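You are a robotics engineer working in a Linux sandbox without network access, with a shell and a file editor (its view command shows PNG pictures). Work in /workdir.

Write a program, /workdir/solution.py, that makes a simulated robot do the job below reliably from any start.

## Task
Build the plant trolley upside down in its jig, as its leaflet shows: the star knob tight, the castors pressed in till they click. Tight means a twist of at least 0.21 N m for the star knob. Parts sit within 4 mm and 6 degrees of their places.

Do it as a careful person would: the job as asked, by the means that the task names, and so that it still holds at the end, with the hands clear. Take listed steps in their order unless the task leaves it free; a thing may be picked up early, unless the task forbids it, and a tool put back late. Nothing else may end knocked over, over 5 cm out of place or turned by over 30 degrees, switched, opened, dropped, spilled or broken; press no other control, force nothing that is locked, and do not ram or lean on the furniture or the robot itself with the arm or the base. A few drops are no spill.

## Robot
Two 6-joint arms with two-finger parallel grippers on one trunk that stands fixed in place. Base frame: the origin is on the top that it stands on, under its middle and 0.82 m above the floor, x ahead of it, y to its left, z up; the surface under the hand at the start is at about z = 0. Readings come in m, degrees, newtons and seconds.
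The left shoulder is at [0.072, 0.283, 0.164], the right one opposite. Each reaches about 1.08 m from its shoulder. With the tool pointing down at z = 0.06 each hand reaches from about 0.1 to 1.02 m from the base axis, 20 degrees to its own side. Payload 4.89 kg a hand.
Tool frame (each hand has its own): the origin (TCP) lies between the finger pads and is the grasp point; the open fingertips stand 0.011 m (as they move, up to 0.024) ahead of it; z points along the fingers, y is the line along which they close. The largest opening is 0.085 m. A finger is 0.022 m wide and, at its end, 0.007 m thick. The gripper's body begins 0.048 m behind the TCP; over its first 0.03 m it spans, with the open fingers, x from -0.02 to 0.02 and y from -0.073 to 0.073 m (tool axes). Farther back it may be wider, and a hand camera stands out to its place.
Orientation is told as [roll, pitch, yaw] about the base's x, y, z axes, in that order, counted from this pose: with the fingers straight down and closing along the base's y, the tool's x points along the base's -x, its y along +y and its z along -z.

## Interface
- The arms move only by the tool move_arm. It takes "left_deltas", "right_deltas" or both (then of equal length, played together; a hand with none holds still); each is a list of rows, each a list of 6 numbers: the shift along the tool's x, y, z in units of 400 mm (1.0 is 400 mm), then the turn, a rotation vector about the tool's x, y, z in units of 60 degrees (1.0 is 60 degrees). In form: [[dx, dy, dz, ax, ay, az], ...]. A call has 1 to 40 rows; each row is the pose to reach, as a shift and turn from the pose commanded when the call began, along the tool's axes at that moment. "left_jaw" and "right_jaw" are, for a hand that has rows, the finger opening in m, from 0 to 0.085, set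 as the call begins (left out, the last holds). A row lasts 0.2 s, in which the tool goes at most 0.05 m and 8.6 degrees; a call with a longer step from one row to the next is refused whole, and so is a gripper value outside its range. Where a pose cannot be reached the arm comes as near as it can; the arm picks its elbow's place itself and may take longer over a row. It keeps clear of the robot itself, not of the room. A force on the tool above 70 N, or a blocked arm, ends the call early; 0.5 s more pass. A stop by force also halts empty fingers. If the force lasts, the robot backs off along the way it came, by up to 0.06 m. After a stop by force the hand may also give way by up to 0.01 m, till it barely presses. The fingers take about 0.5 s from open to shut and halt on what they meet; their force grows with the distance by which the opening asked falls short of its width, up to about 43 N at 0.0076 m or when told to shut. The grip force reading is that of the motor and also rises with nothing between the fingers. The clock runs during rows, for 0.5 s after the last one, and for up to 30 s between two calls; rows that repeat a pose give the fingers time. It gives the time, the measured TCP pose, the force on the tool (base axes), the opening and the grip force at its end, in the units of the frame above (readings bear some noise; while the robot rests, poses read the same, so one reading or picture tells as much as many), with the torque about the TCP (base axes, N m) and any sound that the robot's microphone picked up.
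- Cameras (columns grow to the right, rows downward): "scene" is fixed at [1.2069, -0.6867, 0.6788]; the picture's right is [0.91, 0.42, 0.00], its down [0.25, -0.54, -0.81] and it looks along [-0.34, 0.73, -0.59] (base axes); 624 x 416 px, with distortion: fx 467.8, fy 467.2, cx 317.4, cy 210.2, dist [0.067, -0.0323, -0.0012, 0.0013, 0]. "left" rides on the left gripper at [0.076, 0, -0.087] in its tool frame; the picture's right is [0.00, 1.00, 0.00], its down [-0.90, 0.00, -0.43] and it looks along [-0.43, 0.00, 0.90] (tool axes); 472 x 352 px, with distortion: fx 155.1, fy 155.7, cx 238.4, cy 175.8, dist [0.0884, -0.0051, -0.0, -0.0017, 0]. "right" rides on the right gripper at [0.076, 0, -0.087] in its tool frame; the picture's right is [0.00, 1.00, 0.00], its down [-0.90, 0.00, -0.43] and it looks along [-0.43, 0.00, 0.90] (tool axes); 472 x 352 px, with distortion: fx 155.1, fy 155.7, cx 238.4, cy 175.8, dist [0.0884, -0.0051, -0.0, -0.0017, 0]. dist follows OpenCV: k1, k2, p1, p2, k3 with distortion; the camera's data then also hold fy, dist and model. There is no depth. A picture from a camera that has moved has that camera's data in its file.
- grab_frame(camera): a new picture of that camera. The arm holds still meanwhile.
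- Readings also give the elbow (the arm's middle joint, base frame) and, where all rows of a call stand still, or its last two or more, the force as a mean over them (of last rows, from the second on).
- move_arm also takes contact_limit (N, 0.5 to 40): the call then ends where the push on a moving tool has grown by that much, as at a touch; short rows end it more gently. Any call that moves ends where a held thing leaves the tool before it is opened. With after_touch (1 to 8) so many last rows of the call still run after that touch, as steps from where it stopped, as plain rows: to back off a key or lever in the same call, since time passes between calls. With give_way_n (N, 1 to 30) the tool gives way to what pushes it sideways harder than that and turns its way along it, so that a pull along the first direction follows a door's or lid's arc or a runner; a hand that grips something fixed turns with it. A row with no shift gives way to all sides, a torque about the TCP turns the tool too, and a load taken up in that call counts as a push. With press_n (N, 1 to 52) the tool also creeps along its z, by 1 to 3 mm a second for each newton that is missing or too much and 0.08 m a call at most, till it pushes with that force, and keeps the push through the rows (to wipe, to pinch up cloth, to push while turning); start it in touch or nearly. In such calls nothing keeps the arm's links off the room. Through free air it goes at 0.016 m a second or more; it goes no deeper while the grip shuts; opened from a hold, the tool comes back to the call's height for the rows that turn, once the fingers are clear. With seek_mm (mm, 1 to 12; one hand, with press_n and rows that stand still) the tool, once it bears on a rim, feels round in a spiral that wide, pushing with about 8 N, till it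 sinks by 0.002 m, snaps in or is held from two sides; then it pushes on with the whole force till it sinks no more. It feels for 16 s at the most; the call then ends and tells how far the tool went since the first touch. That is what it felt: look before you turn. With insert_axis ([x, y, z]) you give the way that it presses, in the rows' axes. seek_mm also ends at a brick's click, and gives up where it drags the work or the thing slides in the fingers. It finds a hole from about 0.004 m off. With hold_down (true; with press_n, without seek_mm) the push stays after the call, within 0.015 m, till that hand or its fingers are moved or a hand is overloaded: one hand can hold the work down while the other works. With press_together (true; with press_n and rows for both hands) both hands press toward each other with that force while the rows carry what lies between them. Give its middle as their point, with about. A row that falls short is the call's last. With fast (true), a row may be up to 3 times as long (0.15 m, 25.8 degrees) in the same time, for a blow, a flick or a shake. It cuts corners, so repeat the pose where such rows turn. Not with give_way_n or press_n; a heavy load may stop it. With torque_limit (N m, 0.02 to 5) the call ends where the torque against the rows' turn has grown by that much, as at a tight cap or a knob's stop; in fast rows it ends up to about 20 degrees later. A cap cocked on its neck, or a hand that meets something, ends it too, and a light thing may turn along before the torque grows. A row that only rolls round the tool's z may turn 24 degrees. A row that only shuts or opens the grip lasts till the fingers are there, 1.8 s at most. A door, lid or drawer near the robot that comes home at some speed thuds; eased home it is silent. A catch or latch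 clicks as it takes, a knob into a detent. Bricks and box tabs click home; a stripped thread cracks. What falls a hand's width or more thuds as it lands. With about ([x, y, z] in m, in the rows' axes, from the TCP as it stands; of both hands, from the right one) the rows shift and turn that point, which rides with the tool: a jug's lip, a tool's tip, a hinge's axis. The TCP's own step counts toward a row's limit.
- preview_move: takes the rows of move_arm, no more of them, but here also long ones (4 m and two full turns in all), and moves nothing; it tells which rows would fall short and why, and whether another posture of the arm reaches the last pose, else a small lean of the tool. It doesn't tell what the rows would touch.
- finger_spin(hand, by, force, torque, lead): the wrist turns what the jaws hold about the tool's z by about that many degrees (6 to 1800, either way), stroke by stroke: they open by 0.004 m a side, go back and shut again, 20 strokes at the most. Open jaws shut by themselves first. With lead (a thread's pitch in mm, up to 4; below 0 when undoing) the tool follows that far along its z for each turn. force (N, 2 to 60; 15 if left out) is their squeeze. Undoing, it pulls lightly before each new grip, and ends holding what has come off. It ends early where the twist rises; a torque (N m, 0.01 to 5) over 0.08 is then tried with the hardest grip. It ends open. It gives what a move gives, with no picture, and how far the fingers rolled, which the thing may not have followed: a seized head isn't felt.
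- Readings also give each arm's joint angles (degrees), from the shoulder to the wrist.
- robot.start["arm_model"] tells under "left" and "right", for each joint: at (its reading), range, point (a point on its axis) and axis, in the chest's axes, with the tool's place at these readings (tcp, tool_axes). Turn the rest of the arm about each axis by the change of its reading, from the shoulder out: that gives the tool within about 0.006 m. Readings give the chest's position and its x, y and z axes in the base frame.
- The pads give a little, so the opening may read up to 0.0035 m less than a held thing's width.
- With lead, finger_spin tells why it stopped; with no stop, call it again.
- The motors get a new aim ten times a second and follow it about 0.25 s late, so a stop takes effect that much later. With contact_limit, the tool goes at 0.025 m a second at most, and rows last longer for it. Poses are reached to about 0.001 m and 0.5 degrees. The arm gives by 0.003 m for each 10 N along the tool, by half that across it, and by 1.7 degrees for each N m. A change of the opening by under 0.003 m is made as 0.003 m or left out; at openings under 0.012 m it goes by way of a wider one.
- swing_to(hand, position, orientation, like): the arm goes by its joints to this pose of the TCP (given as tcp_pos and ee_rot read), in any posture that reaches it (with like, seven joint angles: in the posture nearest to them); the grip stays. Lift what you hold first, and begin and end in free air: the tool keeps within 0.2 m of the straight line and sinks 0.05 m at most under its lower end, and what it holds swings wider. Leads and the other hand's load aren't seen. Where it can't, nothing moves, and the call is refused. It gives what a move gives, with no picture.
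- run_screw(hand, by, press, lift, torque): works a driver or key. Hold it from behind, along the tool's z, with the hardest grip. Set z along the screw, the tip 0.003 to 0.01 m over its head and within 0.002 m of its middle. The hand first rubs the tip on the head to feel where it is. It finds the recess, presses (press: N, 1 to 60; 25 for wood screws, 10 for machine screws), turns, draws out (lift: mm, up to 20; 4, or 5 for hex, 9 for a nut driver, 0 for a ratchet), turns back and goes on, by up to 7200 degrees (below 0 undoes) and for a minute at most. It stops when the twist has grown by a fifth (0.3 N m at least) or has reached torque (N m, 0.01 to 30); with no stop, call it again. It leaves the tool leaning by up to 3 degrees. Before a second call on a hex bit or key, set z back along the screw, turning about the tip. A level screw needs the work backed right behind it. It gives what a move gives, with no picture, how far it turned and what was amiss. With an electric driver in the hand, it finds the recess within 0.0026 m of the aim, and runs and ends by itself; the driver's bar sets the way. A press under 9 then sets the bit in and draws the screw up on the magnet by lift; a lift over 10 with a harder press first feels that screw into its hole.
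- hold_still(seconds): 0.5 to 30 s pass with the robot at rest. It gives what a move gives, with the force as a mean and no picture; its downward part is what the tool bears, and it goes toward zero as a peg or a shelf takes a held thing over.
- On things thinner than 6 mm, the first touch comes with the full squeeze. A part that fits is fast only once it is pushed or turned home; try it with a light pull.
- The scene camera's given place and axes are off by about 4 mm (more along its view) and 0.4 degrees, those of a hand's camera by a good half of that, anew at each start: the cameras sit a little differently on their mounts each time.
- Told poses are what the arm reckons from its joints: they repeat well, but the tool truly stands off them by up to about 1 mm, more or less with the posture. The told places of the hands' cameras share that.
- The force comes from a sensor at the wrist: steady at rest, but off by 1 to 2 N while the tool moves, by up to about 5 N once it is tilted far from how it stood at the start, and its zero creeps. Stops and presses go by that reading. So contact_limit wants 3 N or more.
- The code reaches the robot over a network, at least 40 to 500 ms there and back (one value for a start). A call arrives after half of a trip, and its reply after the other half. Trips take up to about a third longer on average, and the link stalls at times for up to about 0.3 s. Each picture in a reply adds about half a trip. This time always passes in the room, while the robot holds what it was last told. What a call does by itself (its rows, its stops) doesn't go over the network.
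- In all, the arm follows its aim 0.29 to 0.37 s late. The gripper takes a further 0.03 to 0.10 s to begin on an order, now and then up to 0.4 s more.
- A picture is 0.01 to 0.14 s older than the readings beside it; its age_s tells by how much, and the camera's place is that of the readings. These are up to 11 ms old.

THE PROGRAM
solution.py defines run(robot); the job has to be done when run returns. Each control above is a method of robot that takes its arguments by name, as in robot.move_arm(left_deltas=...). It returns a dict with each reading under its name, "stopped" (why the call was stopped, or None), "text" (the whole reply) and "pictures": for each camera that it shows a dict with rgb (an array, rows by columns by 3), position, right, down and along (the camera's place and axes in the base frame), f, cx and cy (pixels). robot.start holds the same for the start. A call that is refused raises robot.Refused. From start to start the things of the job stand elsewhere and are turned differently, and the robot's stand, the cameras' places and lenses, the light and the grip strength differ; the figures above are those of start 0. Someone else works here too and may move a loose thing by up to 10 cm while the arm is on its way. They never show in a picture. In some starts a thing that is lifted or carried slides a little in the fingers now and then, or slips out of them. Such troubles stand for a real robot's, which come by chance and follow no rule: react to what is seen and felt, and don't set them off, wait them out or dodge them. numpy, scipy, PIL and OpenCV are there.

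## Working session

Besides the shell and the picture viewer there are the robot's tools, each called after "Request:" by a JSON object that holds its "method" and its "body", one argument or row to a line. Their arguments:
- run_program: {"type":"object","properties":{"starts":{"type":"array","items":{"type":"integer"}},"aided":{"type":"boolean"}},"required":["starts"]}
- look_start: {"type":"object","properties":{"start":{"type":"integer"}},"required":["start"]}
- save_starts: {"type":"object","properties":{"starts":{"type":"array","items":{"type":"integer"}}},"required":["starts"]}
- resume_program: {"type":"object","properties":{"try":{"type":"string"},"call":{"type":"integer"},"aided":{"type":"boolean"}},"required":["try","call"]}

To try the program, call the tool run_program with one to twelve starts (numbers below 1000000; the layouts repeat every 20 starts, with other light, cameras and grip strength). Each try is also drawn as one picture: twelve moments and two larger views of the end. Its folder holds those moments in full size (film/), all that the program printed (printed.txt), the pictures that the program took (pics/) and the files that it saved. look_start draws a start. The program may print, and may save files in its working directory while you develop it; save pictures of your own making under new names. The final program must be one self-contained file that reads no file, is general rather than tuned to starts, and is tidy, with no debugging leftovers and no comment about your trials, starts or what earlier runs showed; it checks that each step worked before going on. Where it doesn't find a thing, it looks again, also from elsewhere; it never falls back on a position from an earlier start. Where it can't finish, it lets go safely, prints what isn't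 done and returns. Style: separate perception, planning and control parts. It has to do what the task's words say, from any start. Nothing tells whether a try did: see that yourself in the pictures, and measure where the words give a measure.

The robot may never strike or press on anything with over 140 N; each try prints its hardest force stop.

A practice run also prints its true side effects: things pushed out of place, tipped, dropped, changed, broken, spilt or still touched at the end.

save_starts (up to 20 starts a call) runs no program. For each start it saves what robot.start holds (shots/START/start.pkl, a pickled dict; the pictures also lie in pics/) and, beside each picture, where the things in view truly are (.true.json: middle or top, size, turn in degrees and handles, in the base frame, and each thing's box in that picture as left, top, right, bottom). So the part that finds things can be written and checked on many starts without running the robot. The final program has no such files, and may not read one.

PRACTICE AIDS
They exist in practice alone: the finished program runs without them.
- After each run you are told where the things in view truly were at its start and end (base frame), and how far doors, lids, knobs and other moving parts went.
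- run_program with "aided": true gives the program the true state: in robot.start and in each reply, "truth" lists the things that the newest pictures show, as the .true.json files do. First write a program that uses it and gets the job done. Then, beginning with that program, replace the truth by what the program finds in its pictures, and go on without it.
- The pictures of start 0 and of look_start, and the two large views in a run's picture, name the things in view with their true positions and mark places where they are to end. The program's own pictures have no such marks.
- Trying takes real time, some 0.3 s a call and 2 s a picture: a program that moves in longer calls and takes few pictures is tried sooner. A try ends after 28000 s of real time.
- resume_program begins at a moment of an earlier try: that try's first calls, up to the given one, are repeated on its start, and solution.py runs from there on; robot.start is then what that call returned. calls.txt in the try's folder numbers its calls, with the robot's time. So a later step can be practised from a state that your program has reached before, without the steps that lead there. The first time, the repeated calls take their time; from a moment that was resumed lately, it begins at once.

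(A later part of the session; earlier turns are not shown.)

```bash
cd /workdir && wc -l src/*.py && cat src/0_head.py
```

```text
  453 src/0_head.py
  590 src/1_perception.py
  352 src/2_planning.py
  180 src/3_control.py
  339 src/4_job.py
 1914 total
"""Builds the plant trolley upside down in its jig.

The file has five parts: geometry, the kit's shapes, perception, planning and control.
The job at its end strings them together. Lengths are in m, angles in degrees, forces in N,
and a pose is a 4 x 4 matrix in the robot's base frame.
"""
import contextlib
import copy
import functools
import itertools
from dataclasses import dataclass, field, replace

import cv2
import numpy as np
from scipy.optimize import least_squares
from scipy.spatial import ConvexHull, KDTree
from scipy.spatial.transform import Rotation


# ======================================================================================
# Geometry
# ======================================================================================

UP = np.array([0.0, 0.0, 1.0])
FINGERS_DOWN = np.diag([-1.0, 1.0, -1.0, 1.0])
inverse = np.linalg.inv
length = np.linalg.norm


def frame(x=0.0, y=0.0, z=0.0, yaw=0.0, pitch=0.0, roll=0.0):
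    pose = np.eye(4)
    pose[:3, :3] = Rotation.from_euler('xyz', [roll, pitch, yaw], degrees=True).as_matrix()
    pose[:3, 3] = x, y, z
    return pose


def place(pose):
    return pose[..., :3, 3]


def heading(pose):
    return np.degrees(np.arctan2(pose[1, 0], pose[0, 0]))


def tilt(pose):
    return np.degrees(np.arccos(np.clip(pose[2, 2], -1, 1)))


def levelled(pose):
    return frame(*place(pose), yaw=heading(pose))


def shifted(pose, shift):
    moved = pose.copy()
    moved[..., :3, 3] += shift
    return moved


def twisted(pose, twist):
    """The pose moved by a shift and a rotation vector along its own axes; for many twists, many poses."""
    twist = np.asarray(twist, float)
    step = np.tile(np.eye(4), twist.shape[:-1] + (1, 1))
    step[..., :3, :3] = Rotation.from_rotvec(twist[..., 3:]).as_matrix()
    step[..., :3, 3] = twist[..., :3]
    return pose @ step


def turned(pose, turns):
    return pose @ np.array([frame(yaw=turn) for turn in turns])


def twist_between(first, second):
    step = inverse(first) @ second
    return np.r_[place(step), Rotation.from_matrix(step[:3, :3]).as_rotvec()]


def carried(pose, points):
    """Points given in a pose's own axes, in the axes of its parent."""
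    return np.asarray(points) @ np.swapaxes(pose[..., :3, :3], -1, -2) + place(pose)[..., None, :]


def unit(vectors):
    return vectors / np.maximum(length(vectors, axis=-1, keepdims=True), 1e-12)


def wrapped(angle):
    return (angle + 180) % 360 - 180


def circle(radius, z=0.0, x=0.0, y=0.0, count=32):
    angles = np.linspace(0, 2 * np.pi, count, endpoint=False)
    return np.c_[x + radius * np.cos(angles), y + radius * np.sin(angles), np.full(count, z)]


def cylinder(radius, low, high, x=0.0, y=0.0):
    return np.vstack([circle(radius, low, x, y), circle(radius, high, x, y)])


def cuboid(low, high, steps=(2, 2, 2)):
    return np.array(list(itertools.product(*map(np.linspace, low, high, steps))))


def crosses(points, eye, planes, grow=0.0, nearest=0.0):
    """Which lines of sight from points to an eye pass through a convex solid."""
    outside = points @ planes[:, :3].T + planes[:, 3] - grow
    rate = (eye - points) @ planes[:, :3].T
    at = -outside / np.where(np.abs(rate) < 1e-12, 1e-12, rate)
    enters = np.where(rate < -1e-12, at, -np.inf).max(axis=1)
    leaves = np.where(rate >= -1e-12, at, np.inf).min(axis=1)
    return np.maximum(enters, nearest) < np.minimum(leaves, 1.0)


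def all_round(count):
    """Directions spread evenly over a sphere."""
    z, angles = np.linspace(-1, 1, count), np.arange(count) * np.pi * (3 - np.sqrt(5))
    return np.c_[np.sqrt(1 - z * z) * np.cos(angles), np.sqrt(1 - z * z) * np.sin(angles), z]


@dataclass
class Box:
    pose: np.ndarray
    half: np.ndarray

    @staticmethod
    def around(pose, low, high):
        low, high = np.array(low), np.array(high)
        return Box(pose @ frame(*(low + high) / 2), (high - low) / 2)

    def distance(self, points):
        beyond = np.abs((points - place(self.pose)) @ self.pose[:3, :3]) - self.half
        return length(np.maximum(beyond, 0), axis=-1) + np.minimum(beyond.max(axis=-1), 0)


# ======================================================================================
# The kit and the gripper
# ======================================================================================

# Colour directions in which a shape stands out from what surrounds it.
GREENER = (-0.5, 1.0, -0.5)
REDDER = (0.9, 0.2, -0.4)
BLUER = (-0.7, 0.0, 0.7)
LIGHTER = (0.58, 0.58, 0.58)
DARKER = (-0.58, -0.58, -0.58)
ANY = (0.0, 0.0, 0.0)


class Piece:
    """A convex solid or a flat mark of a part: its stuff, and the contrast that its outline shows."""

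    def __init__(self, cloud, stuff=None, contrast=None, hole=False):
        self.cloud, self.stuff, self.contrast, self.hole = np.asarray(cloud, float), stuff, contrast, hole
        _, extents, axes = np.linalg.svd(self.cloud - self.cloud[0], full_matrices=False)
        self.solid, self.normal = extents[2] > 1e-6, axes[2]
        self.planes = np.unique(ConvexHull(self.cloud).equations.round(7), axis=0) if self.solid else None


def surface_points(pieces, count=4000):
    """Points spread over the outside of a part's solids, with their normals and the stuff at each."""
    solids = [piece for piece in pieces if piece.solid]
    hulls = [ConvexHull(piece.cloud) for piece in solids]
    corners = np.vstack([hull.points[hull.simplices] for hull in hulls])
    areas = length(np.cross(corners[:, 1] - corners[:, 0], corners[:, 2] - corners[:, 0]), axis=1)
    faces = np.searchsorted(np.cumsum(areas), (np.arange(count) + 0.5) / count * areas.sum())
    points = np.einsum('ij,ijk->ik', np.random.default_rng(0).dirichlet(np.ones(3), count), corners[faces])
    normals = np.vstack([hull.equations[:, :3] for hull in hulls])[faces]
    stuffs = np.concatenate([[piece.stuff] * hull.nsimplex for piece, hull in zip(solids, hulls)])[faces]
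    bare = np.all([((points + 1e-4 * normals) @ piece.planes[:, :3].T + piece.planes[:, 3]).max(axis=1) > 0
                   for piece in solids], axis=0)
    return points[bare], normals[bare], stuffs[bare]


class Appearance:
    """A few points of a part's surface, and how much area each of them shows to an eye in any direction."""

    DIRECTIONS = all_round(400)

    def __init__(self, pieces, count=260):
        points, normals, stuffs = surface_points(pieces)
        chosen, gaps = [], np.full(len(points), np.inf)
        for _ in range(count):
            chosen.append(gaps.argmax())
            gaps = np.minimum(gaps, length(points - points[chosen[-1]], axis=1))
        shares = np.bincount(KDTree(points[chosen]).query(points)[1], minlength=count) / len(points)
        self.points, self.stuffs, normals = points[chosen], stuffs[chosen], normals[chosen]
        self.areas = 4 * shares * np.maximum(self.DIRECTIONS @ normals.T, 0)
        for piece in pieces:
            if piece.solid:
                self.areas *= [~crosses(self.points + 0.0005 * normals, eye, piece.planes) for eye in self.DIRECTIONS]
            elif piece.hole:
                away = self.points - piece.cloud.mean(axis=0)
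                self.areas[:, (length(away, axis=1) < np.ptp(piece.cloud[:, 0]) / 2) & (np.abs(away[:, 2]) < 1e-4)] *= -1


@dataclass(eq=False)
class Kind:
    """A kind of part. Its origin lies on its axis, and z points up when it is fitted."""
    name: str
    pieces: list
    turns: tuple = (0,)         # turns about z that leave it the same
    count: int = 1
    stands: float = 0.0         # height of the origin over the board as the kit is laid out
    droop: float = 0.0          # how far it leans as it is laid out
    patches: tuple = ()         # what gives it away: a stuff, how large a patch of it shows, and at what z
    width: float = 0.0          # between the finger pads, which close along its y
    grasps: tuple = ()          # where the fingers may end: along x, and their lowest corner's depth under the origin
    bite: float = 1.0           # how far over that corner the pads may first meet it
    pinches: tuple = ()         # ways to take it lying: a frame between the pads, which close along its y, and the width
    rests: tuple = ((0, 0),)    # roll and pitch at which it can be left on the board
    tumbles: float = 170.0      # how far it tips over when it falls
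    travel: float = 0.0         # from first meeting its seat to sitting in it
    slack: float = 0.0025       # how far over its seat it may be let go

    def __post_init__(self):
        self.cloud = np.vstack([piece.cloud for piece in self.pieces])
        self.low, self.high = self.cloud.min(axis=0), self.cloud.max(axis=0)
        self.middle = (self.low + self.high) / 2

    def appearance(self):
        return Appearance(self.pieces)

    def whole(self):
        """The same kind, known by all its edges and not just those that show best when it is upright."""
        return replace(self, pieces=[Piece(piece.cloud, piece.stuff, piece.contrast or ANY, piece.hole) for piece in self.pieces])

    def edges(self, pose):
        return self if pose[2, 2] > 0.97 else self.whole


ROUND = tuple(range(0, 360, 15))
BOARD_THICKNESS = 0.012
BEAM_HEIGHT = 0.024
BOLT_HEIGHT = 0.011             # over the beams' top
HOLE_PITCH = 0.115              # from the bolt to each castor hole
HOLE_RADIUS = 0.0077
AXLE = (0.015, 0.0, 0.0263)     # of a castor's wheels
TYRE_RADIUS, TYRE_GAP = 0.020, 0.021
JIG_BLOCKS = ((0, 0, 0.153, 0.019), (-0.059, 0, 0.012, 0.032), (0.059, 0, 0.012, 0.032))   # middles and half sizes
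LEAFLET_SLOPE = 59.0
BOARD_COLOUR = (140, 163, 180)


def slab(low, high, stuff, contrast):
    """A block, known by its top face."""
    return [Piece(cuboid(low, high, (15, 5, 2)), stuff), Piece(cuboid(high, low, (2, 2, 1)), stuff, contrast)]


def beam_pieces():
    holes = [Piece(circle(HOLE_RADIUS, x=x), 'wood', LIGHTER, hole=True) for x in (-HOLE_PITCH, HOLE_PITCH)]
    return holes + slab((-0.14, -0.022, -BEAM_HEIGHT), (0.14, 0.022, 0), 'wood', REDDER)


def washer_pieces():
    hole = [Piece(circle(0.0043, z), 'steel', ANY, hole=True) for z in (0, -0.003)]
    return hole + [Piece(cylinder(0.015, -0.003, 0), 'steel'), Piece(circle(0.015), 'steel', ANY)]


def knob_pieces():
    lobes = [cylinder(0.0048, -0.009, 0, x, y) for y, x, _ in circle(0.0124, count=5)]
    core = [cylinder(0.0132, -0.009, 0), cylinder(0.008, -0.021, -0.009)]
    return [Piece(cloud, 'green', GREENER) for cloud in lobes + core] + [Piece(circle(0.003, -0.021), 'green', GREENER, hole=True)]


def guard_pieces():
    top = cuboid((-0.022, -0.0255, -0.003), (0.0295, 0.0255, 0))
    sides = [cuboid((-0.022, 0.0225, -0.018), (0.0295, 0.0255, -0.003)) * (1, side, 1) for side in (1, -1)]
    end = cuboid((0.0255, -0.0225, -0.018), (0.0295, 0.0225, -0.003))
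    return ([Piece(cloud, 'green') for cloud in [top, end] + sides] + [Piece(top[top[:, 2] == 0], 'green', GREENER)]
            + [Piece(circle(HOLE_RADIUS, z), 'green', GREENER, hole=True) for z in (0, -0.003)])


def socket_pieces():
    bore = [Piece(circle(0.0047, z), 'white', ANY, hole=True) for z in (0, -0.026)]
    return bore + [Piece(cylinder(0.011, -0.006, 0), 'white'), Piece(cylinder(0.007, -0.026, -0.006), 'white'),
                   Piece(circle(0.011), 'white', ANY)]


def castor_pieces():
    tyre = np.vstack([cylinder(TYRE_RADIUS, 0.0112, 0.0172), cylinder(0.0192, 0.0105, 0.018)])
    fork, tail = (carried(frame(0.0292, 0, 0.0265, pitch=-10.6), cuboid((back, -0.0066, -0.0076), (0, 0.0066, 0.0076)))
                  for back in (-0.028, -0.002))
    pieces = [Piece(cylinder(0.0085, 0.0015, 0.0245), 'dark', DARKER), Piece(fork, 'dark'), Piece(tail, 'dark', DARKER),
              Piece(cylinder(0.008, 0, 0.0015), 'steel'),
              Piece(np.vstack([cylinder(0.0036, -0.018, 0), circle(0.002, -0.020)]), 'steel')]
    for side in (frame(*AXLE, roll=roll) for roll in (90, -90)):
        pieces += [Piece(carried(side, tyre), 'tyre', ANY), Piece(carried(side, cylinder(0.0143, 0.018, 0.019)), 'dark'),
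                   Piece(carried(side, circle(0.0143, 0.019)), 'dark', DARKER)]
    return pieces


BOARD = Kind('board', slab((-0.155, -0.43, -BOARD_THICKNESS), (0.155, 0.43, 0), None, BLUER))
LEAFLET = Kind('leaflet', slab((-0.309, -0.21, -0.003), (0, 0.21, 0), None, ANY))
HOLE = Kind('hole', [Piece(circle(HOLE_RADIUS), None, LIGHTER, hole=True)], ROUND,
            stands=BEAM_HEIGHT, patches=(('shade', 0.015, 0),))
STUDDED_BEAM = Kind('studded beam', beam_pieces(), (0, 180), stands=BEAM_HEIGHT)
CROSS_BEAM = Kind('cross beam', beam_pieces() + [Piece(circle(0.004), 'wood', LIGHTER, hole=True)], (0, 180),
                  stands=BEAM_HEIGHT, width=0.044, grasps=((-0.047, 0.019), (0.047, 0.019)), travel=BEAM_HEIGHT,
                  pinches=((frame(x=0.047, z=-0.012), 0.044),), tumbles=8.0)
WASHER = Kind('washer', washer_pieces(), ROUND, stands=0.015, patches=(('steel', 0.03, 0),),
              width=0.030, grasps=((0, 0.0058), (0, 0.0036)), bite=0.0028, travel=BOLT_HEIGHT, slack=0.005,
              pinches=((frame(z=-0.0015), 0.030), (frame(x=0.009, z=-0.0015, roll=90), 0.003)), tumbles=25.0)
KNOB = Kind('star knob', knob_pieces(), tuple(range(0, 360, 72)), stands=0.021, patches=(('green', 0.032, -0.005),),
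            width=0.033, grasps=((0, 0.012),), travel=0.008,
            pinches=((frame(y=0.002, z=-0.0065, yaw=90), 0.033), (frame(z=-0.016, yaw=90), 0.016),
                     (frame(z=-0.0105, roll=90), 0.021)),
            rests=((0, 0), (60, 0), (85, 0), (180, 0)))
GUARD = Kind('end guard', guard_pieces(), count=4, stands=0.018, patches=(('green', 0.06, -0.008),),
             width=0.051, grasps=((0.003, 0.012), (-0.006, 0.011), (-0.011, 0.009)), bite=0.005, travel=0.015,
             pinches=((frame(x=0.004, z=-0.009), 0.051), (frame(x=0.004, z=-0.002, yaw=90), 0.0515)),
             rests=((0, 0), (90, 0), (-90, 0), (0, 90), (180, 0)))
SOCKET = Kind('socket', socket_pieces(), ROUND, count=4, stands=0.028, patches=(('shade', 0.01, -0.002), ('white', 0.026, -0.004)),
              width=0.022, grasps=((0, 0.0085), (0, 0.0055)), bite=0.0025, travel=0.020, slack=0.004,
              pinches=((frame(z=-0.004), 0.022), (frame(z=-0.018), 0.014), (frame(z=-0.013, roll=90), 0.026)),
              rests=((0, 0), (0, 79), (0, 100), (0, 180)))
CASTOR = Kind('castor', castor_pieces(), count=4, stands=0.0235, droop=2.0, patches=(('dark', 0.04, 0.024),),
              width=0.038, grasps=((0.009, -0.014),), travel=0.020, slack=0.005,
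              pinches=((frame(*AXLE), 0.038),) + tuple((frame(*AXLE, pitch=pitch) @ frame(y=side * 0.0145, yaw=90), 0.040)
                                                       for pitch in range(0, 180, 45) for side in (1, -1)),
              rests=((0, -52), (0, 88), (90, 0), (-90, 0)))
LOOSE_KINDS = (CROSS_BEAM, WASHER, KNOB, GUARD, SOCKET, CASTOR)
FASTENED_KINDS = (KNOB, CASTOR)

PAD_WIDTH = 0.022
FULL_OPENING = 0.085
CAMERA_IN_TOOL = frame(0.076, 0.0, -0.087, pitch=-25.6) @ frame(yaw=90)


def fingertip_reach(opening):
    """How far the fingertips stand ahead of the TCP."""
    return np.interp(opening, [0.022, 0.03, 0.044, 0.055, 0.07, 0.085], [0.0243, 0.0237, 0.0223, 0.0206, 0.0165, 0.011])


def gripper_pieces(opening):
    """The gripper as its camera sees it, in the tool's axes."""
    tip, gap = fingertip_reach(opening), opening / 2
    pad = cuboid((-0.011, gap + 0.001, tip - 0.037), (0.011, gap + 0.008, tip))
    root = cuboid((-0.014, gap, tip - 0.048), (0.014, gap + 0.026, tip - 0.038))
    back = np.vstack([root, cuboid((-0.007, gap + 0.005, tip - 0.012), (0.007, gap + 0.014, tip - 0.011))])
    link = np.vstack([root, cuboid((-0.02, 0.01, -0.07), (0.02, 0.07, -0.06))])
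    clouds = [cloud * (1, side, 1) for cloud in (pad, back, link) for side in (1, -1)]
    return [Piece(cloud) for cloud in clouds + [cuboid((-0.022, -0.07, -0.09), (0.022, 0.07, -0.05))]]


@dataclass(eq=False)
class Part:
    kind: Kind
    pose: np.ndarray
    fitted: bool = False
    lost: bool = False          # its pose is only where it was last known to be
    astray: bool = False        # it has left its place in the kit
    fast: bool = False          # it has clicked in or been screwed tight
    failed: list = field(default_factory=list)      # tool poses at which it could not be taken

    @property
    def box(self):
        return Box.around(self.pose, self.kind.low, self.kind.high)

    @property
    def cloud(self):
        return carried(self.pose, self.kind.cloud)

    @property
    def middle(self):
        return place(self.box.pose)


@dataclass(eq=False)
class Seat:
    """Where a part belongs, or may wait: a pose on the part that carries it."""
    kind: Kind
    base: Part
    offset: np.ndarray
    final: bool = True

    @property
    def pose(self):
        return self.base.pose @ self.offset

    @property
    def turns(self):
        """The turns about z at which a part may be put there."""
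        return ROUND if self.kind is KNOB and self.final else self.kind.turns

    def turned(self, turn):
        return replace(self, offset=self.offset @ frame(yaw=turn))

    def holds(self, part):
        """Whether a part is in this seat. A knob or a castor may have some way to go yet."""
        misses = np.array([twist_between(pose, part.pose) for pose in turned(self.pose, self.turns)])
        if part.fast:
            return length(misses[0, :3]) < 0.008
        near = length(misses[0, :2]) < 0.0035 and -0.003 < misses[0, 2] < {KNOB: 0.013, CASTOR: 0.005}.get(self.kind, 0.002)
        return near and np.degrees(length(misses[:, 3:], axis=1).min()) < (9 if self.turns is ROUND else 4)


@dataclass
class Load:
    """A part in a gripper, with its pose in the tool's axes and its width between the pads."""
    part: Part
    hold: np.ndarray
    width: float
    match: float = 0.0          # how well a picture bore that pose out when it was taken
    doubts: int = 0             # from 2 on it is not fitted from this hold, from 4 on it is put down anywhere


def fixture(pose, low, high):
    return Part(Kind('fixture', slab(low, high, 'wood', None)), pose, fitted=True)


@dataclass
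class World:
    """What is known of the bench."""
    board: Part
    leaflet: Part
    parts: list = field(default_factory=list)
    fixtures: list = field(default_factory=list)

    @property
    def floor(self):
        return place(self.board.pose)[2]

    def ground(self, points):
        """The height of the board or the table under these points."""
        local = carried(inverse(self.board.pose), points)
        return self.floor - BOARD_THICKNESS * (np.abs(local[..., :2]) > BOARD.high[:2]).any(axis=-1)

    def all(self, kind):
        return [part for part in self.parts if part.kind is kind]

    def loose(self, kind):
        return [part for part in self.all(kind) if not part.fitted]

    def things(self, without=None):
        return [part for part in self.parts if part is not without and not part.lost] + self.fixtures + [self.leaflet]

    def near(self, point, without=None):
        return [thing for thing in self.things(without) if thing.box.distance(point) < 0.15]

    def add_fixtures(self):
        """Notes the racks, the washer's post and the jig's blocks, from the parts that they hold."""
        across, along = self.board.pose[:3, :2].T
        for kind, half, margin, top in ((CASTOR, 0.019, 0.025, -0.0015), (SOCKET, 0.0175, 0.021, -0.0115), (WASHER, 0.008, 0.008, -0.003)):
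            rest = sorted(self.all(kind), key=lambda part: place(part.pose) @ along)
            while rest:
                first = place(rest[0].pose)
                row = [part for part in rest if abs((place(part.pose) - first) @ across) < half]
                rest = [part for part in rest if part not in row]
                span = (place(row[-1].pose) - first) @ along
                self.fixtures.append(fixture(frame(*first, heading(self.board.pose)),
                                             (-half, -margin, -kind.stands), (half, span + margin, top)))
        for beam, (x, y, half_x, half_y) in itertools.product(self.all(STUDDED_BEAM), JIG_BLOCKS):
            self.fixtures.append(fixture(beam.pose @ frame(x, y, -BEAM_HEIGHT), (-half_x, -half_y, 0), (half_x, half_y, 0.010)))
```

```bash
cd /workdir && cat src/4_job.py
```

```text
# ======================================================================================
# The job
# ======================================================================================

ROUNDS = 14                     # moves and mishaps that one part may take
KNOB_TORQUE, KNOB_LEAD = 0.32, 1.0
MOST_PRESS = 46.0
FROM_ABOVE = (-0.04, 0.0, -0.18)        # the tool's offsets from a point that its camera is to show
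FROM_NEAR = (-0.04, 0.0, -0.1)
FROM_ASIDE = (0.02, 0.0, -0.075)
THREE_SIDES = (110, 0, -110)


def find_bench(robot, hands):
    """The kit's board and its leaflet, from the scene camera."""
    picture = robot.start['pictures']['scene']
    for _ in range(3):
        view = View.of_scene(picture)
        board = find_board(view)
        if board:
            view.balance(board)
            leaflet = find_leaflet(view, board)
            if leaflet:
                return World(board, leaflet)
        for hand in hands.values():
            hand.glide(shifted(hand.aim, (0, 0.05 * np.sign(place(hand.aim)[1]), 0.06)))
        picture = robot.grab_frame(camera='scene')['pictures']['scene']
    raise Stuck('the kit and its leaflet were not found')


class Scout:
    """Finds the kit's parts at the start, and again whenever one is not where it was."""

    def __init__(self, station):
        self.station, self.planner, self.world = station, station.planner, station.world

    def scan(self, stations, across):
        """Pictures along the board, looking one way on the way out and the other on the way back."""
        points = list(carried(self.world.board.pose, [(across, along, 0.0) for along in stations]))
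        return [view for yaw, way in ((90, 1), (-90, -1)) for point in points[::way]
                for view in self.station.views_of(point, [yaw], FROM_ABOVE)]

    def rescans(self):
        return (self.scan((-0.36, -0.2, 0.0, 0.2, 0.36), across) for across in (0.04, -0.07))

    def calibrate(self, side, views, marks):
        """Finds how a hand's camera sits, by looking at holes from three sides till the sightings agree."""
        points = sorted((place(pose) for _, pose in marks), key=lambda point: self.planner.viewpoints(side, point, THREE_SIDES, FROM_NEAR)[1])
        for point in points[:3]:
            views += self.station.views_of(point, THREE_SIDES, FROM_NEAR, [side])
            self.station.mounts[side], sightings, scatter = calibrate(views, marks)
            if sightings >= 8 and scatter < 0.35:
                break

    def take_stock(self, views):
        """Adds the parts that the pictures show to the list. Tells whether the kit is complete."""
        world = self.world
        for kind in LOOSE_KINDS:
            for pose, match in find_parts(views, kind, world):
                along = abs(pose[:3, 0] @ world.board.pose[:3, 1]) > 0.95
                in_jig = kind is CROSS_BEAM and along and length((place(pose) - place(world.board.pose))[:2]) < 0.03
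                part = Part(STUDDED_BEAM if in_jig else kind, pose, fitted=in_jig)
                room = all(other.box.distance(part.middle) > 0.005 for other in world.parts)
                if room and match > SURE_MATCH - 0.05 and len(world.all(part.kind)) < kind.count:
                    world.parts.append(part)
        return all(len(world.all(kind)) == kind.count for kind in LOOSE_KINDS + (STUDDED_BEAM,))

    def survey(self):
        world = self.world
        views = self.scan((-0.3, -0.1, 0.1, 0.3), -0.02)
        marks = find_marks(views, world)
        if not marks:
            raise Stuck('no part of the kit was found')
        for side in SIDES[::-1]:
            self.calibrate(side, [view for view in views if view.side == side], marks)
        leaflet_on_board = inverse(world.board.pose) @ world.leaflet.pose
        world.board.pose = fit_sheet(views, BOARD, world.board.pose)
        world.leaflet.pose = fit(views, LEAFLET, world.board.pose @ leaflet_on_board, (0.002, 0.003, 0, 0, 0, 0.5))[0]
        if not any(self.take_stock(views) for views in itertools.chain([views], self.rescans())) and not world.all(STUDDED_BEAM):
            raise Stuck('the studded beam was not found in its jig')
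        world.add_fixtures()
        world.parts += [Part(kind, shifted(world.board.pose, 0.1 * UP), lost=True)
                        for kind in LOOSE_KINDS for _ in range(kind.count - len(world.all(kind)))]

    def study(self, part, spot):
        """Looks closely at a spot from three sides. Tells whether the part is there, and notes how it lies."""
        views = self.station.views_of(spot, THREE_SIDES, FROM_ASIDE)
        if len(views) < 2:
            views += self.station.views_of(spot, (60, 170, -60), FROM_NEAR)
        for point in stray_spots(views, part.kind, self.world, spot, 0.025)[:1]:
            pose, match = find_tumbled(views, part.kind, point, self.world)
            if match > LEAST_MATCH:
                part.pose, part.lost, part.astray = pose, False, True
        return not part.lost

    def search(self, part):
        """Looks for a part: where it last was, then round that place, then all over the board."""
        last, tried = part.middle, []
        if last[2] < self.world.floor + 0.06 and self.study(part, last):
            return
        around = (self.station.views_of(np.r_[last[:2], self.world.floor], (90, -90), FROM_ABOVE) for _ in range(1))
        for views in itertools.chain(around, self.rescans()):
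            spots = stray_spots(views, part.kind, self.world, last, 0.25)
            for spot in [spot for spot in spots if all(length((spot - other)[:2]) > 0.015 for other in tried)][:4]:
                tried.append(spot)
                if self.study(part, spot):
                    return
        raise Stuck(f'the {part.kind.name} was not found')


class Fitter:
    """Brings parts into their seats one move at a time, planning anew after each."""

    def __init__(self, station, scout):
        self.station, self.scout, self.planner, self.world = station, scout, station.planner, station.world

    def take(self, transfer):
        """Looks at a part and grips it."""
        hand, part, width = self.station.hands[transfer.side], transfer.part, transfer.grip.width
        self.station.go(hand, look_pose(transfer.pick), width + FINGER_PLAY)
        if not sight(self.station.look(hand), part, self.world):
            part.lost = True
            part.failed.append(transfer.pick)
            raise Setback(f'the {part.kind.name} is not where it was')
        clear = way_out(transfer.pick, part, width)
        hand.glide(shifted(transfer.pick, clear))
        hand.creep(place(transfer.pick) - place(hand.aim))
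        if (place(hand.pose) - place(transfer.pick)) @ unit(clear) > 0.0025 or not hand.grasp(width):
            part.lost = True
            part.failed.append(transfer.pick)
            self.back_off(hand, part, width)
            raise Setback(f'the fingers missed the {part.kind.name}')
        part.failed.clear()
        hand.load, hand.clicks = Load(part, inverse(hand.pose) @ part.pose @ frame(yaw=transfer.turn), width), 0
        hand.load.hold, hand.load.match = find_gripped(self.station.look(hand), hand.pose, hand.load)
        return hand

    def lift(self, hand):
        part = hand.load.part
        part.pose, part.astray = hand.pose @ hand.load.hold, True
        hand.glide(shifted(hand.aim, max(part.kind.travel + 0.015, self.world.floor + 0.045 - part.cloud[:, 2].min()) * UP))

    def back_off(self, hand, part, width):
        """Opens the fingers and takes them clear of a part."""
        hand.relax()
        hand.set_fingers(width + FINGER_PLAY)
        hand.glide(shifted(hand.aim, way_out(hand.pose, part, width)))

    def let_go(self, hand):
        width, part = hand.load.width, hand.unload()
        self.back_off(hand, part, width)
        return part

    def put_down(self, hand):
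        """Lowers the load onto whatever is under it and lets go."""
        hand.creep(-carried(hand.pose @ hand.load.hold, hand.load.part.kind.cloud)[:, 2].min() * UP)
        return self.let_go(hand)

    def drag(self, part):
        """Draws a part that the fingers can't get round into the open."""
        way = self.planner.drag(part)
        if way is None:
            raise Stuck(f'the {part.kind.name} is out of reach')
        hand, pose, shift = self.station.hands[way[0]], *way[1:]
        self.station.go(hand, shifted(pose, 0.03 * UP), 0.0)
        part.lost = True
        part.failed.clear()
        if hand.creep(-0.045 * UP, 4.0):
            hand.wipe(shift)
        hand.glide(shifted(hand.aim, 0.04 * UP))

    def carry(self, hand, seat):
        """Carries the load near a seat and sees how it lies in the fingers. Gives the picture taken there."""
        load = hand.load
        self.station.go(hand, look_pose(seat.pose @ inverse(load.hold)))
        view = self.station.look(hand)
        before, load.hold = load.hold, find_held(view, hand.pose, load)
        load.part.pose = hand.pose @ load.hold
        if tilt(inverse(before) @ load.hold) > 4 or length(place(before) - place(load.hold)) > 0.007:
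            load.doubts += 2 * (seat.kind is KNOB and seat.final)
            raise Setback(f'the {seat.kind.name} slid in the fingers')
        return view

    def set_down(self, hand, seat):
        """Leaves the load on the board. Unless it stands upright there, it may roll and has to be found again."""
        self.carry(hand, seat)
        hand.glide(shifted(seat.pose @ inverse(hand.load.hold), 0.012 * UP))
        part = self.put_down(hand)
        if tilt(seat.pose) < 1:
            part.pose, part.lost = frame(*place(part.pose)[:2], place(seat.pose)[2], heading(part.pose)), False

    def insert(self, hand, seat):
        """Lowers the load into a seat: a guard a little outside and then home, a knob just onto its bolt."""
        load, kind = hand.load, seat.kind
        sight_seat(self.carry(hand, seat), seat, self.world)
        goal, outward = seat.pose @ inverse(load.hold), seat.pose[:3, 0]
        short = 0.0 if seat.final else 0.006
        for height in (0.012, 0.004):
            hand.glide(shifted(goal, 0.002 * outward * (kind is GUARD) + (kind.travel + height) * UP))
        if kind is KNOB:
            hand.creep(-0.012 * UP)
            hand.seek(3)
        elif not hand.lower(place(goal)[2] + short, kind.slack - short / 2, 2 if kind is GUARD else 3):
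            load.doubts += 1
            raise Setback(f'the {kind.name} did not go in')
        if kind is GUARD:
            hand.creep(outward * ((place(goal) - place(hand.pose)) @ outward - 0.001) + 0.001 * UP, 6.0)

    def stamp(self, hand, castor):
        """Presses a castor home with the fingertips on its tyres. Tells whether it clicked."""
        axle = carried(castor.pose, [AXLE])[0]
        on_tyres = shifted(hand.aim, axle - place(hand.aim)) @ frame(z=-TYRE_RADIUS - fingertip_reach(TYRE_GAP))
        hand.glide(shifted(on_tyres, 0.01 * UP), jaw=TYRE_GAP)
        clicked = hand.creep(-0.018 * UP) and hand.press(MOST_PRESS + 8)
        hand.glide(shifted(on_tyres, 0.015 * UP))
        return clicked

    def finish(self, hand, seat, pose):
        """Makes the load fast in its seat if it needs that, lets go and checks that it is there."""
        part, kind, look = hand.load.part, seat.kind, look_pose(pose @ inverse(hand.load.hold))
        if kind is KNOB:
            hand.unload()
            part.fast = hand.screw(KNOB_TORQUE, KNOB_LEAD)
            self.back_off(hand, part, kind.width)
        else:
            part.fast = kind is CASTOR and hand.press(MOST_PRESS)
            self.let_go(hand)
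        part.pose = pose
        if kind is CASTOR and not part.fast:
            part.fast = self.stamp(hand, part)
        self.station.go(hand, look)
        if not (sight(self.station.look(hand), part, self.world) and seat.holds(part)) or kind is KNOB and not part.fast:
            raise Setback(f'the {kind.name} does not seem to sit right')
        part.lost, part.fitted = False, True

    def fetch(self, seat):
        """Makes the next move with a part for a seat, with one that has gone astray first."""
        for part in self.world.parts:
            if part.lost:
                self.scout.search(part)
        parts = self.world.loose(seat.kind)
        parts = [part for part in parts if part.astray][:1] or parts
        part = parts[0]
        if seat.holds(part) and (part.fast or seat.kind not in FASTENED_KINDS):
            part.fitted = True
        elif len(part.failed) > 2 or not (transfer := self.planner.transfer(parts, seat)):
            self.drag(part)
        elif seat.holds(part) and transfer.target.final:
            self.finish(self.take(transfer), seat, part.pose)
        else:
            hand = self.take(transfer)
            self.lift(hand)
            self.deliver(hand, transfer.target)

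    def deliver(self, hand, seat):
        if seat is None:
            self.put_down(hand)
        elif seat.base is self.world.board:
            self.set_down(hand, seat)
        elif seat.final:
            self.insert(hand, seat)
            self.finish(hand, seat, seat.pose)
        else:
            self.insert(hand, seat)
            part = self.let_go(hand)
            part.pose, part.lost = shifted(seat.pose, 0.002 * UP), False

    def rise(self):
        for hand in self.station.hands.values():
            if hand.height < self.world.floor + 0.11:
                with contextlib.suppress(Setback):
                    hand.glide(shifted(hand.aim, 0.035 * UP))

    def install(self, seat):
        """Fills a seat. Gives the part that is in it."""
        parts = self.world.loose(seat.kind)
        for _ in range(ROUNDS):
            try:
                hand = next((hand for hand in self.station.hands.values() if hand.load), None)
                if hand:
                    self.deliver(hand, self.planner.target(hand.side, hand.load, seat))
                else:
                    self.fetch(seat)
            except Setback as setback:
                print(f'Trying again: {setback}.')
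                self.rise()
            for part in parts:
                if part.fitted:
                    return part
        raise Stuck(f'the {seat.kind.name} could not be fitted')

    def withdraw(self):
        """Puts down what is still held and takes both hands clear."""
        for hand in sorted(self.station.hands.values(), key=lambda hand: hand in self.station.parked):
            with contextlib.suppress(Setback):
                if hand.load:
                    self.put_down(hand)
                self.station.park(hand)


def build(fitter, world):
    """The leaflet's steps, in their order."""
    studded = world.all(STUDDED_BEAM)[0]
    if studded.pose[:3, 0] @ world.board.pose[:3, 1] < 0:
        studded.pose = studded.pose @ frame(yaw=180)
    cross = fitter.install(Seat(CROSS_BEAM, studded, frame(yaw=90)))
    if cross.pose[:3, 0] @ studded.pose[:3, 1] < 0:
        cross.pose = cross.pose @ frame(yaw=180)
    fitter.install(Seat(WASHER, studded, frame(z=0.003)))
    fitter.install(Seat(KNOB, studded, frame(z=0.024)))
    ends = [(cross, 180), (studded, 0), (cross, 0), (studded, 180)]
    guards = [fitter.install(Seat(GUARD, beam, frame(yaw=yaw) @ frame(x=HOLE_PITCH, z=0.003))) for beam, yaw in ends]
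    sockets = [fitter.install(Seat(SOCKET, guard, frame(z=0.006))) for guard in guards]
    for socket, (beam, _) in zip(sockets, ends):
        fitter.install(Seat(CASTOR, socket, frame(yaw=heading(beam.pose) - heading(socket.pose))))


def report(parts):
    done = [part.kind for part in parts if part.fitted and (part.fast or part.kind not in FASTENED_KINDS)]
    left = [f'{kind.count - done.count(kind)} x {kind.name}' for kind in LOOSE_KINDS if done.count(kind) < kind.count]
    print('Not done: ' + ', '.join(left) + '.' if left else 'The trolley is built.')


def run(robot):
    hands = {side: Hand(robot, side) for side in SIDES}
    fitter = None
    try:
        world = find_bench(robot, hands)
        station = Station(hands, Planner(robot.start, world))
        fitter = Fitter(station, Scout(station))
        fitter.scout.survey()
        build(fitter, world)
    except (Stuck, Setback, robot.Refused) as trouble:
        print(f'Giving up: {trouble}.')
    if fitter:
        fitter.withdraw()
    report(fitter.world.parts if fitter else [])
```

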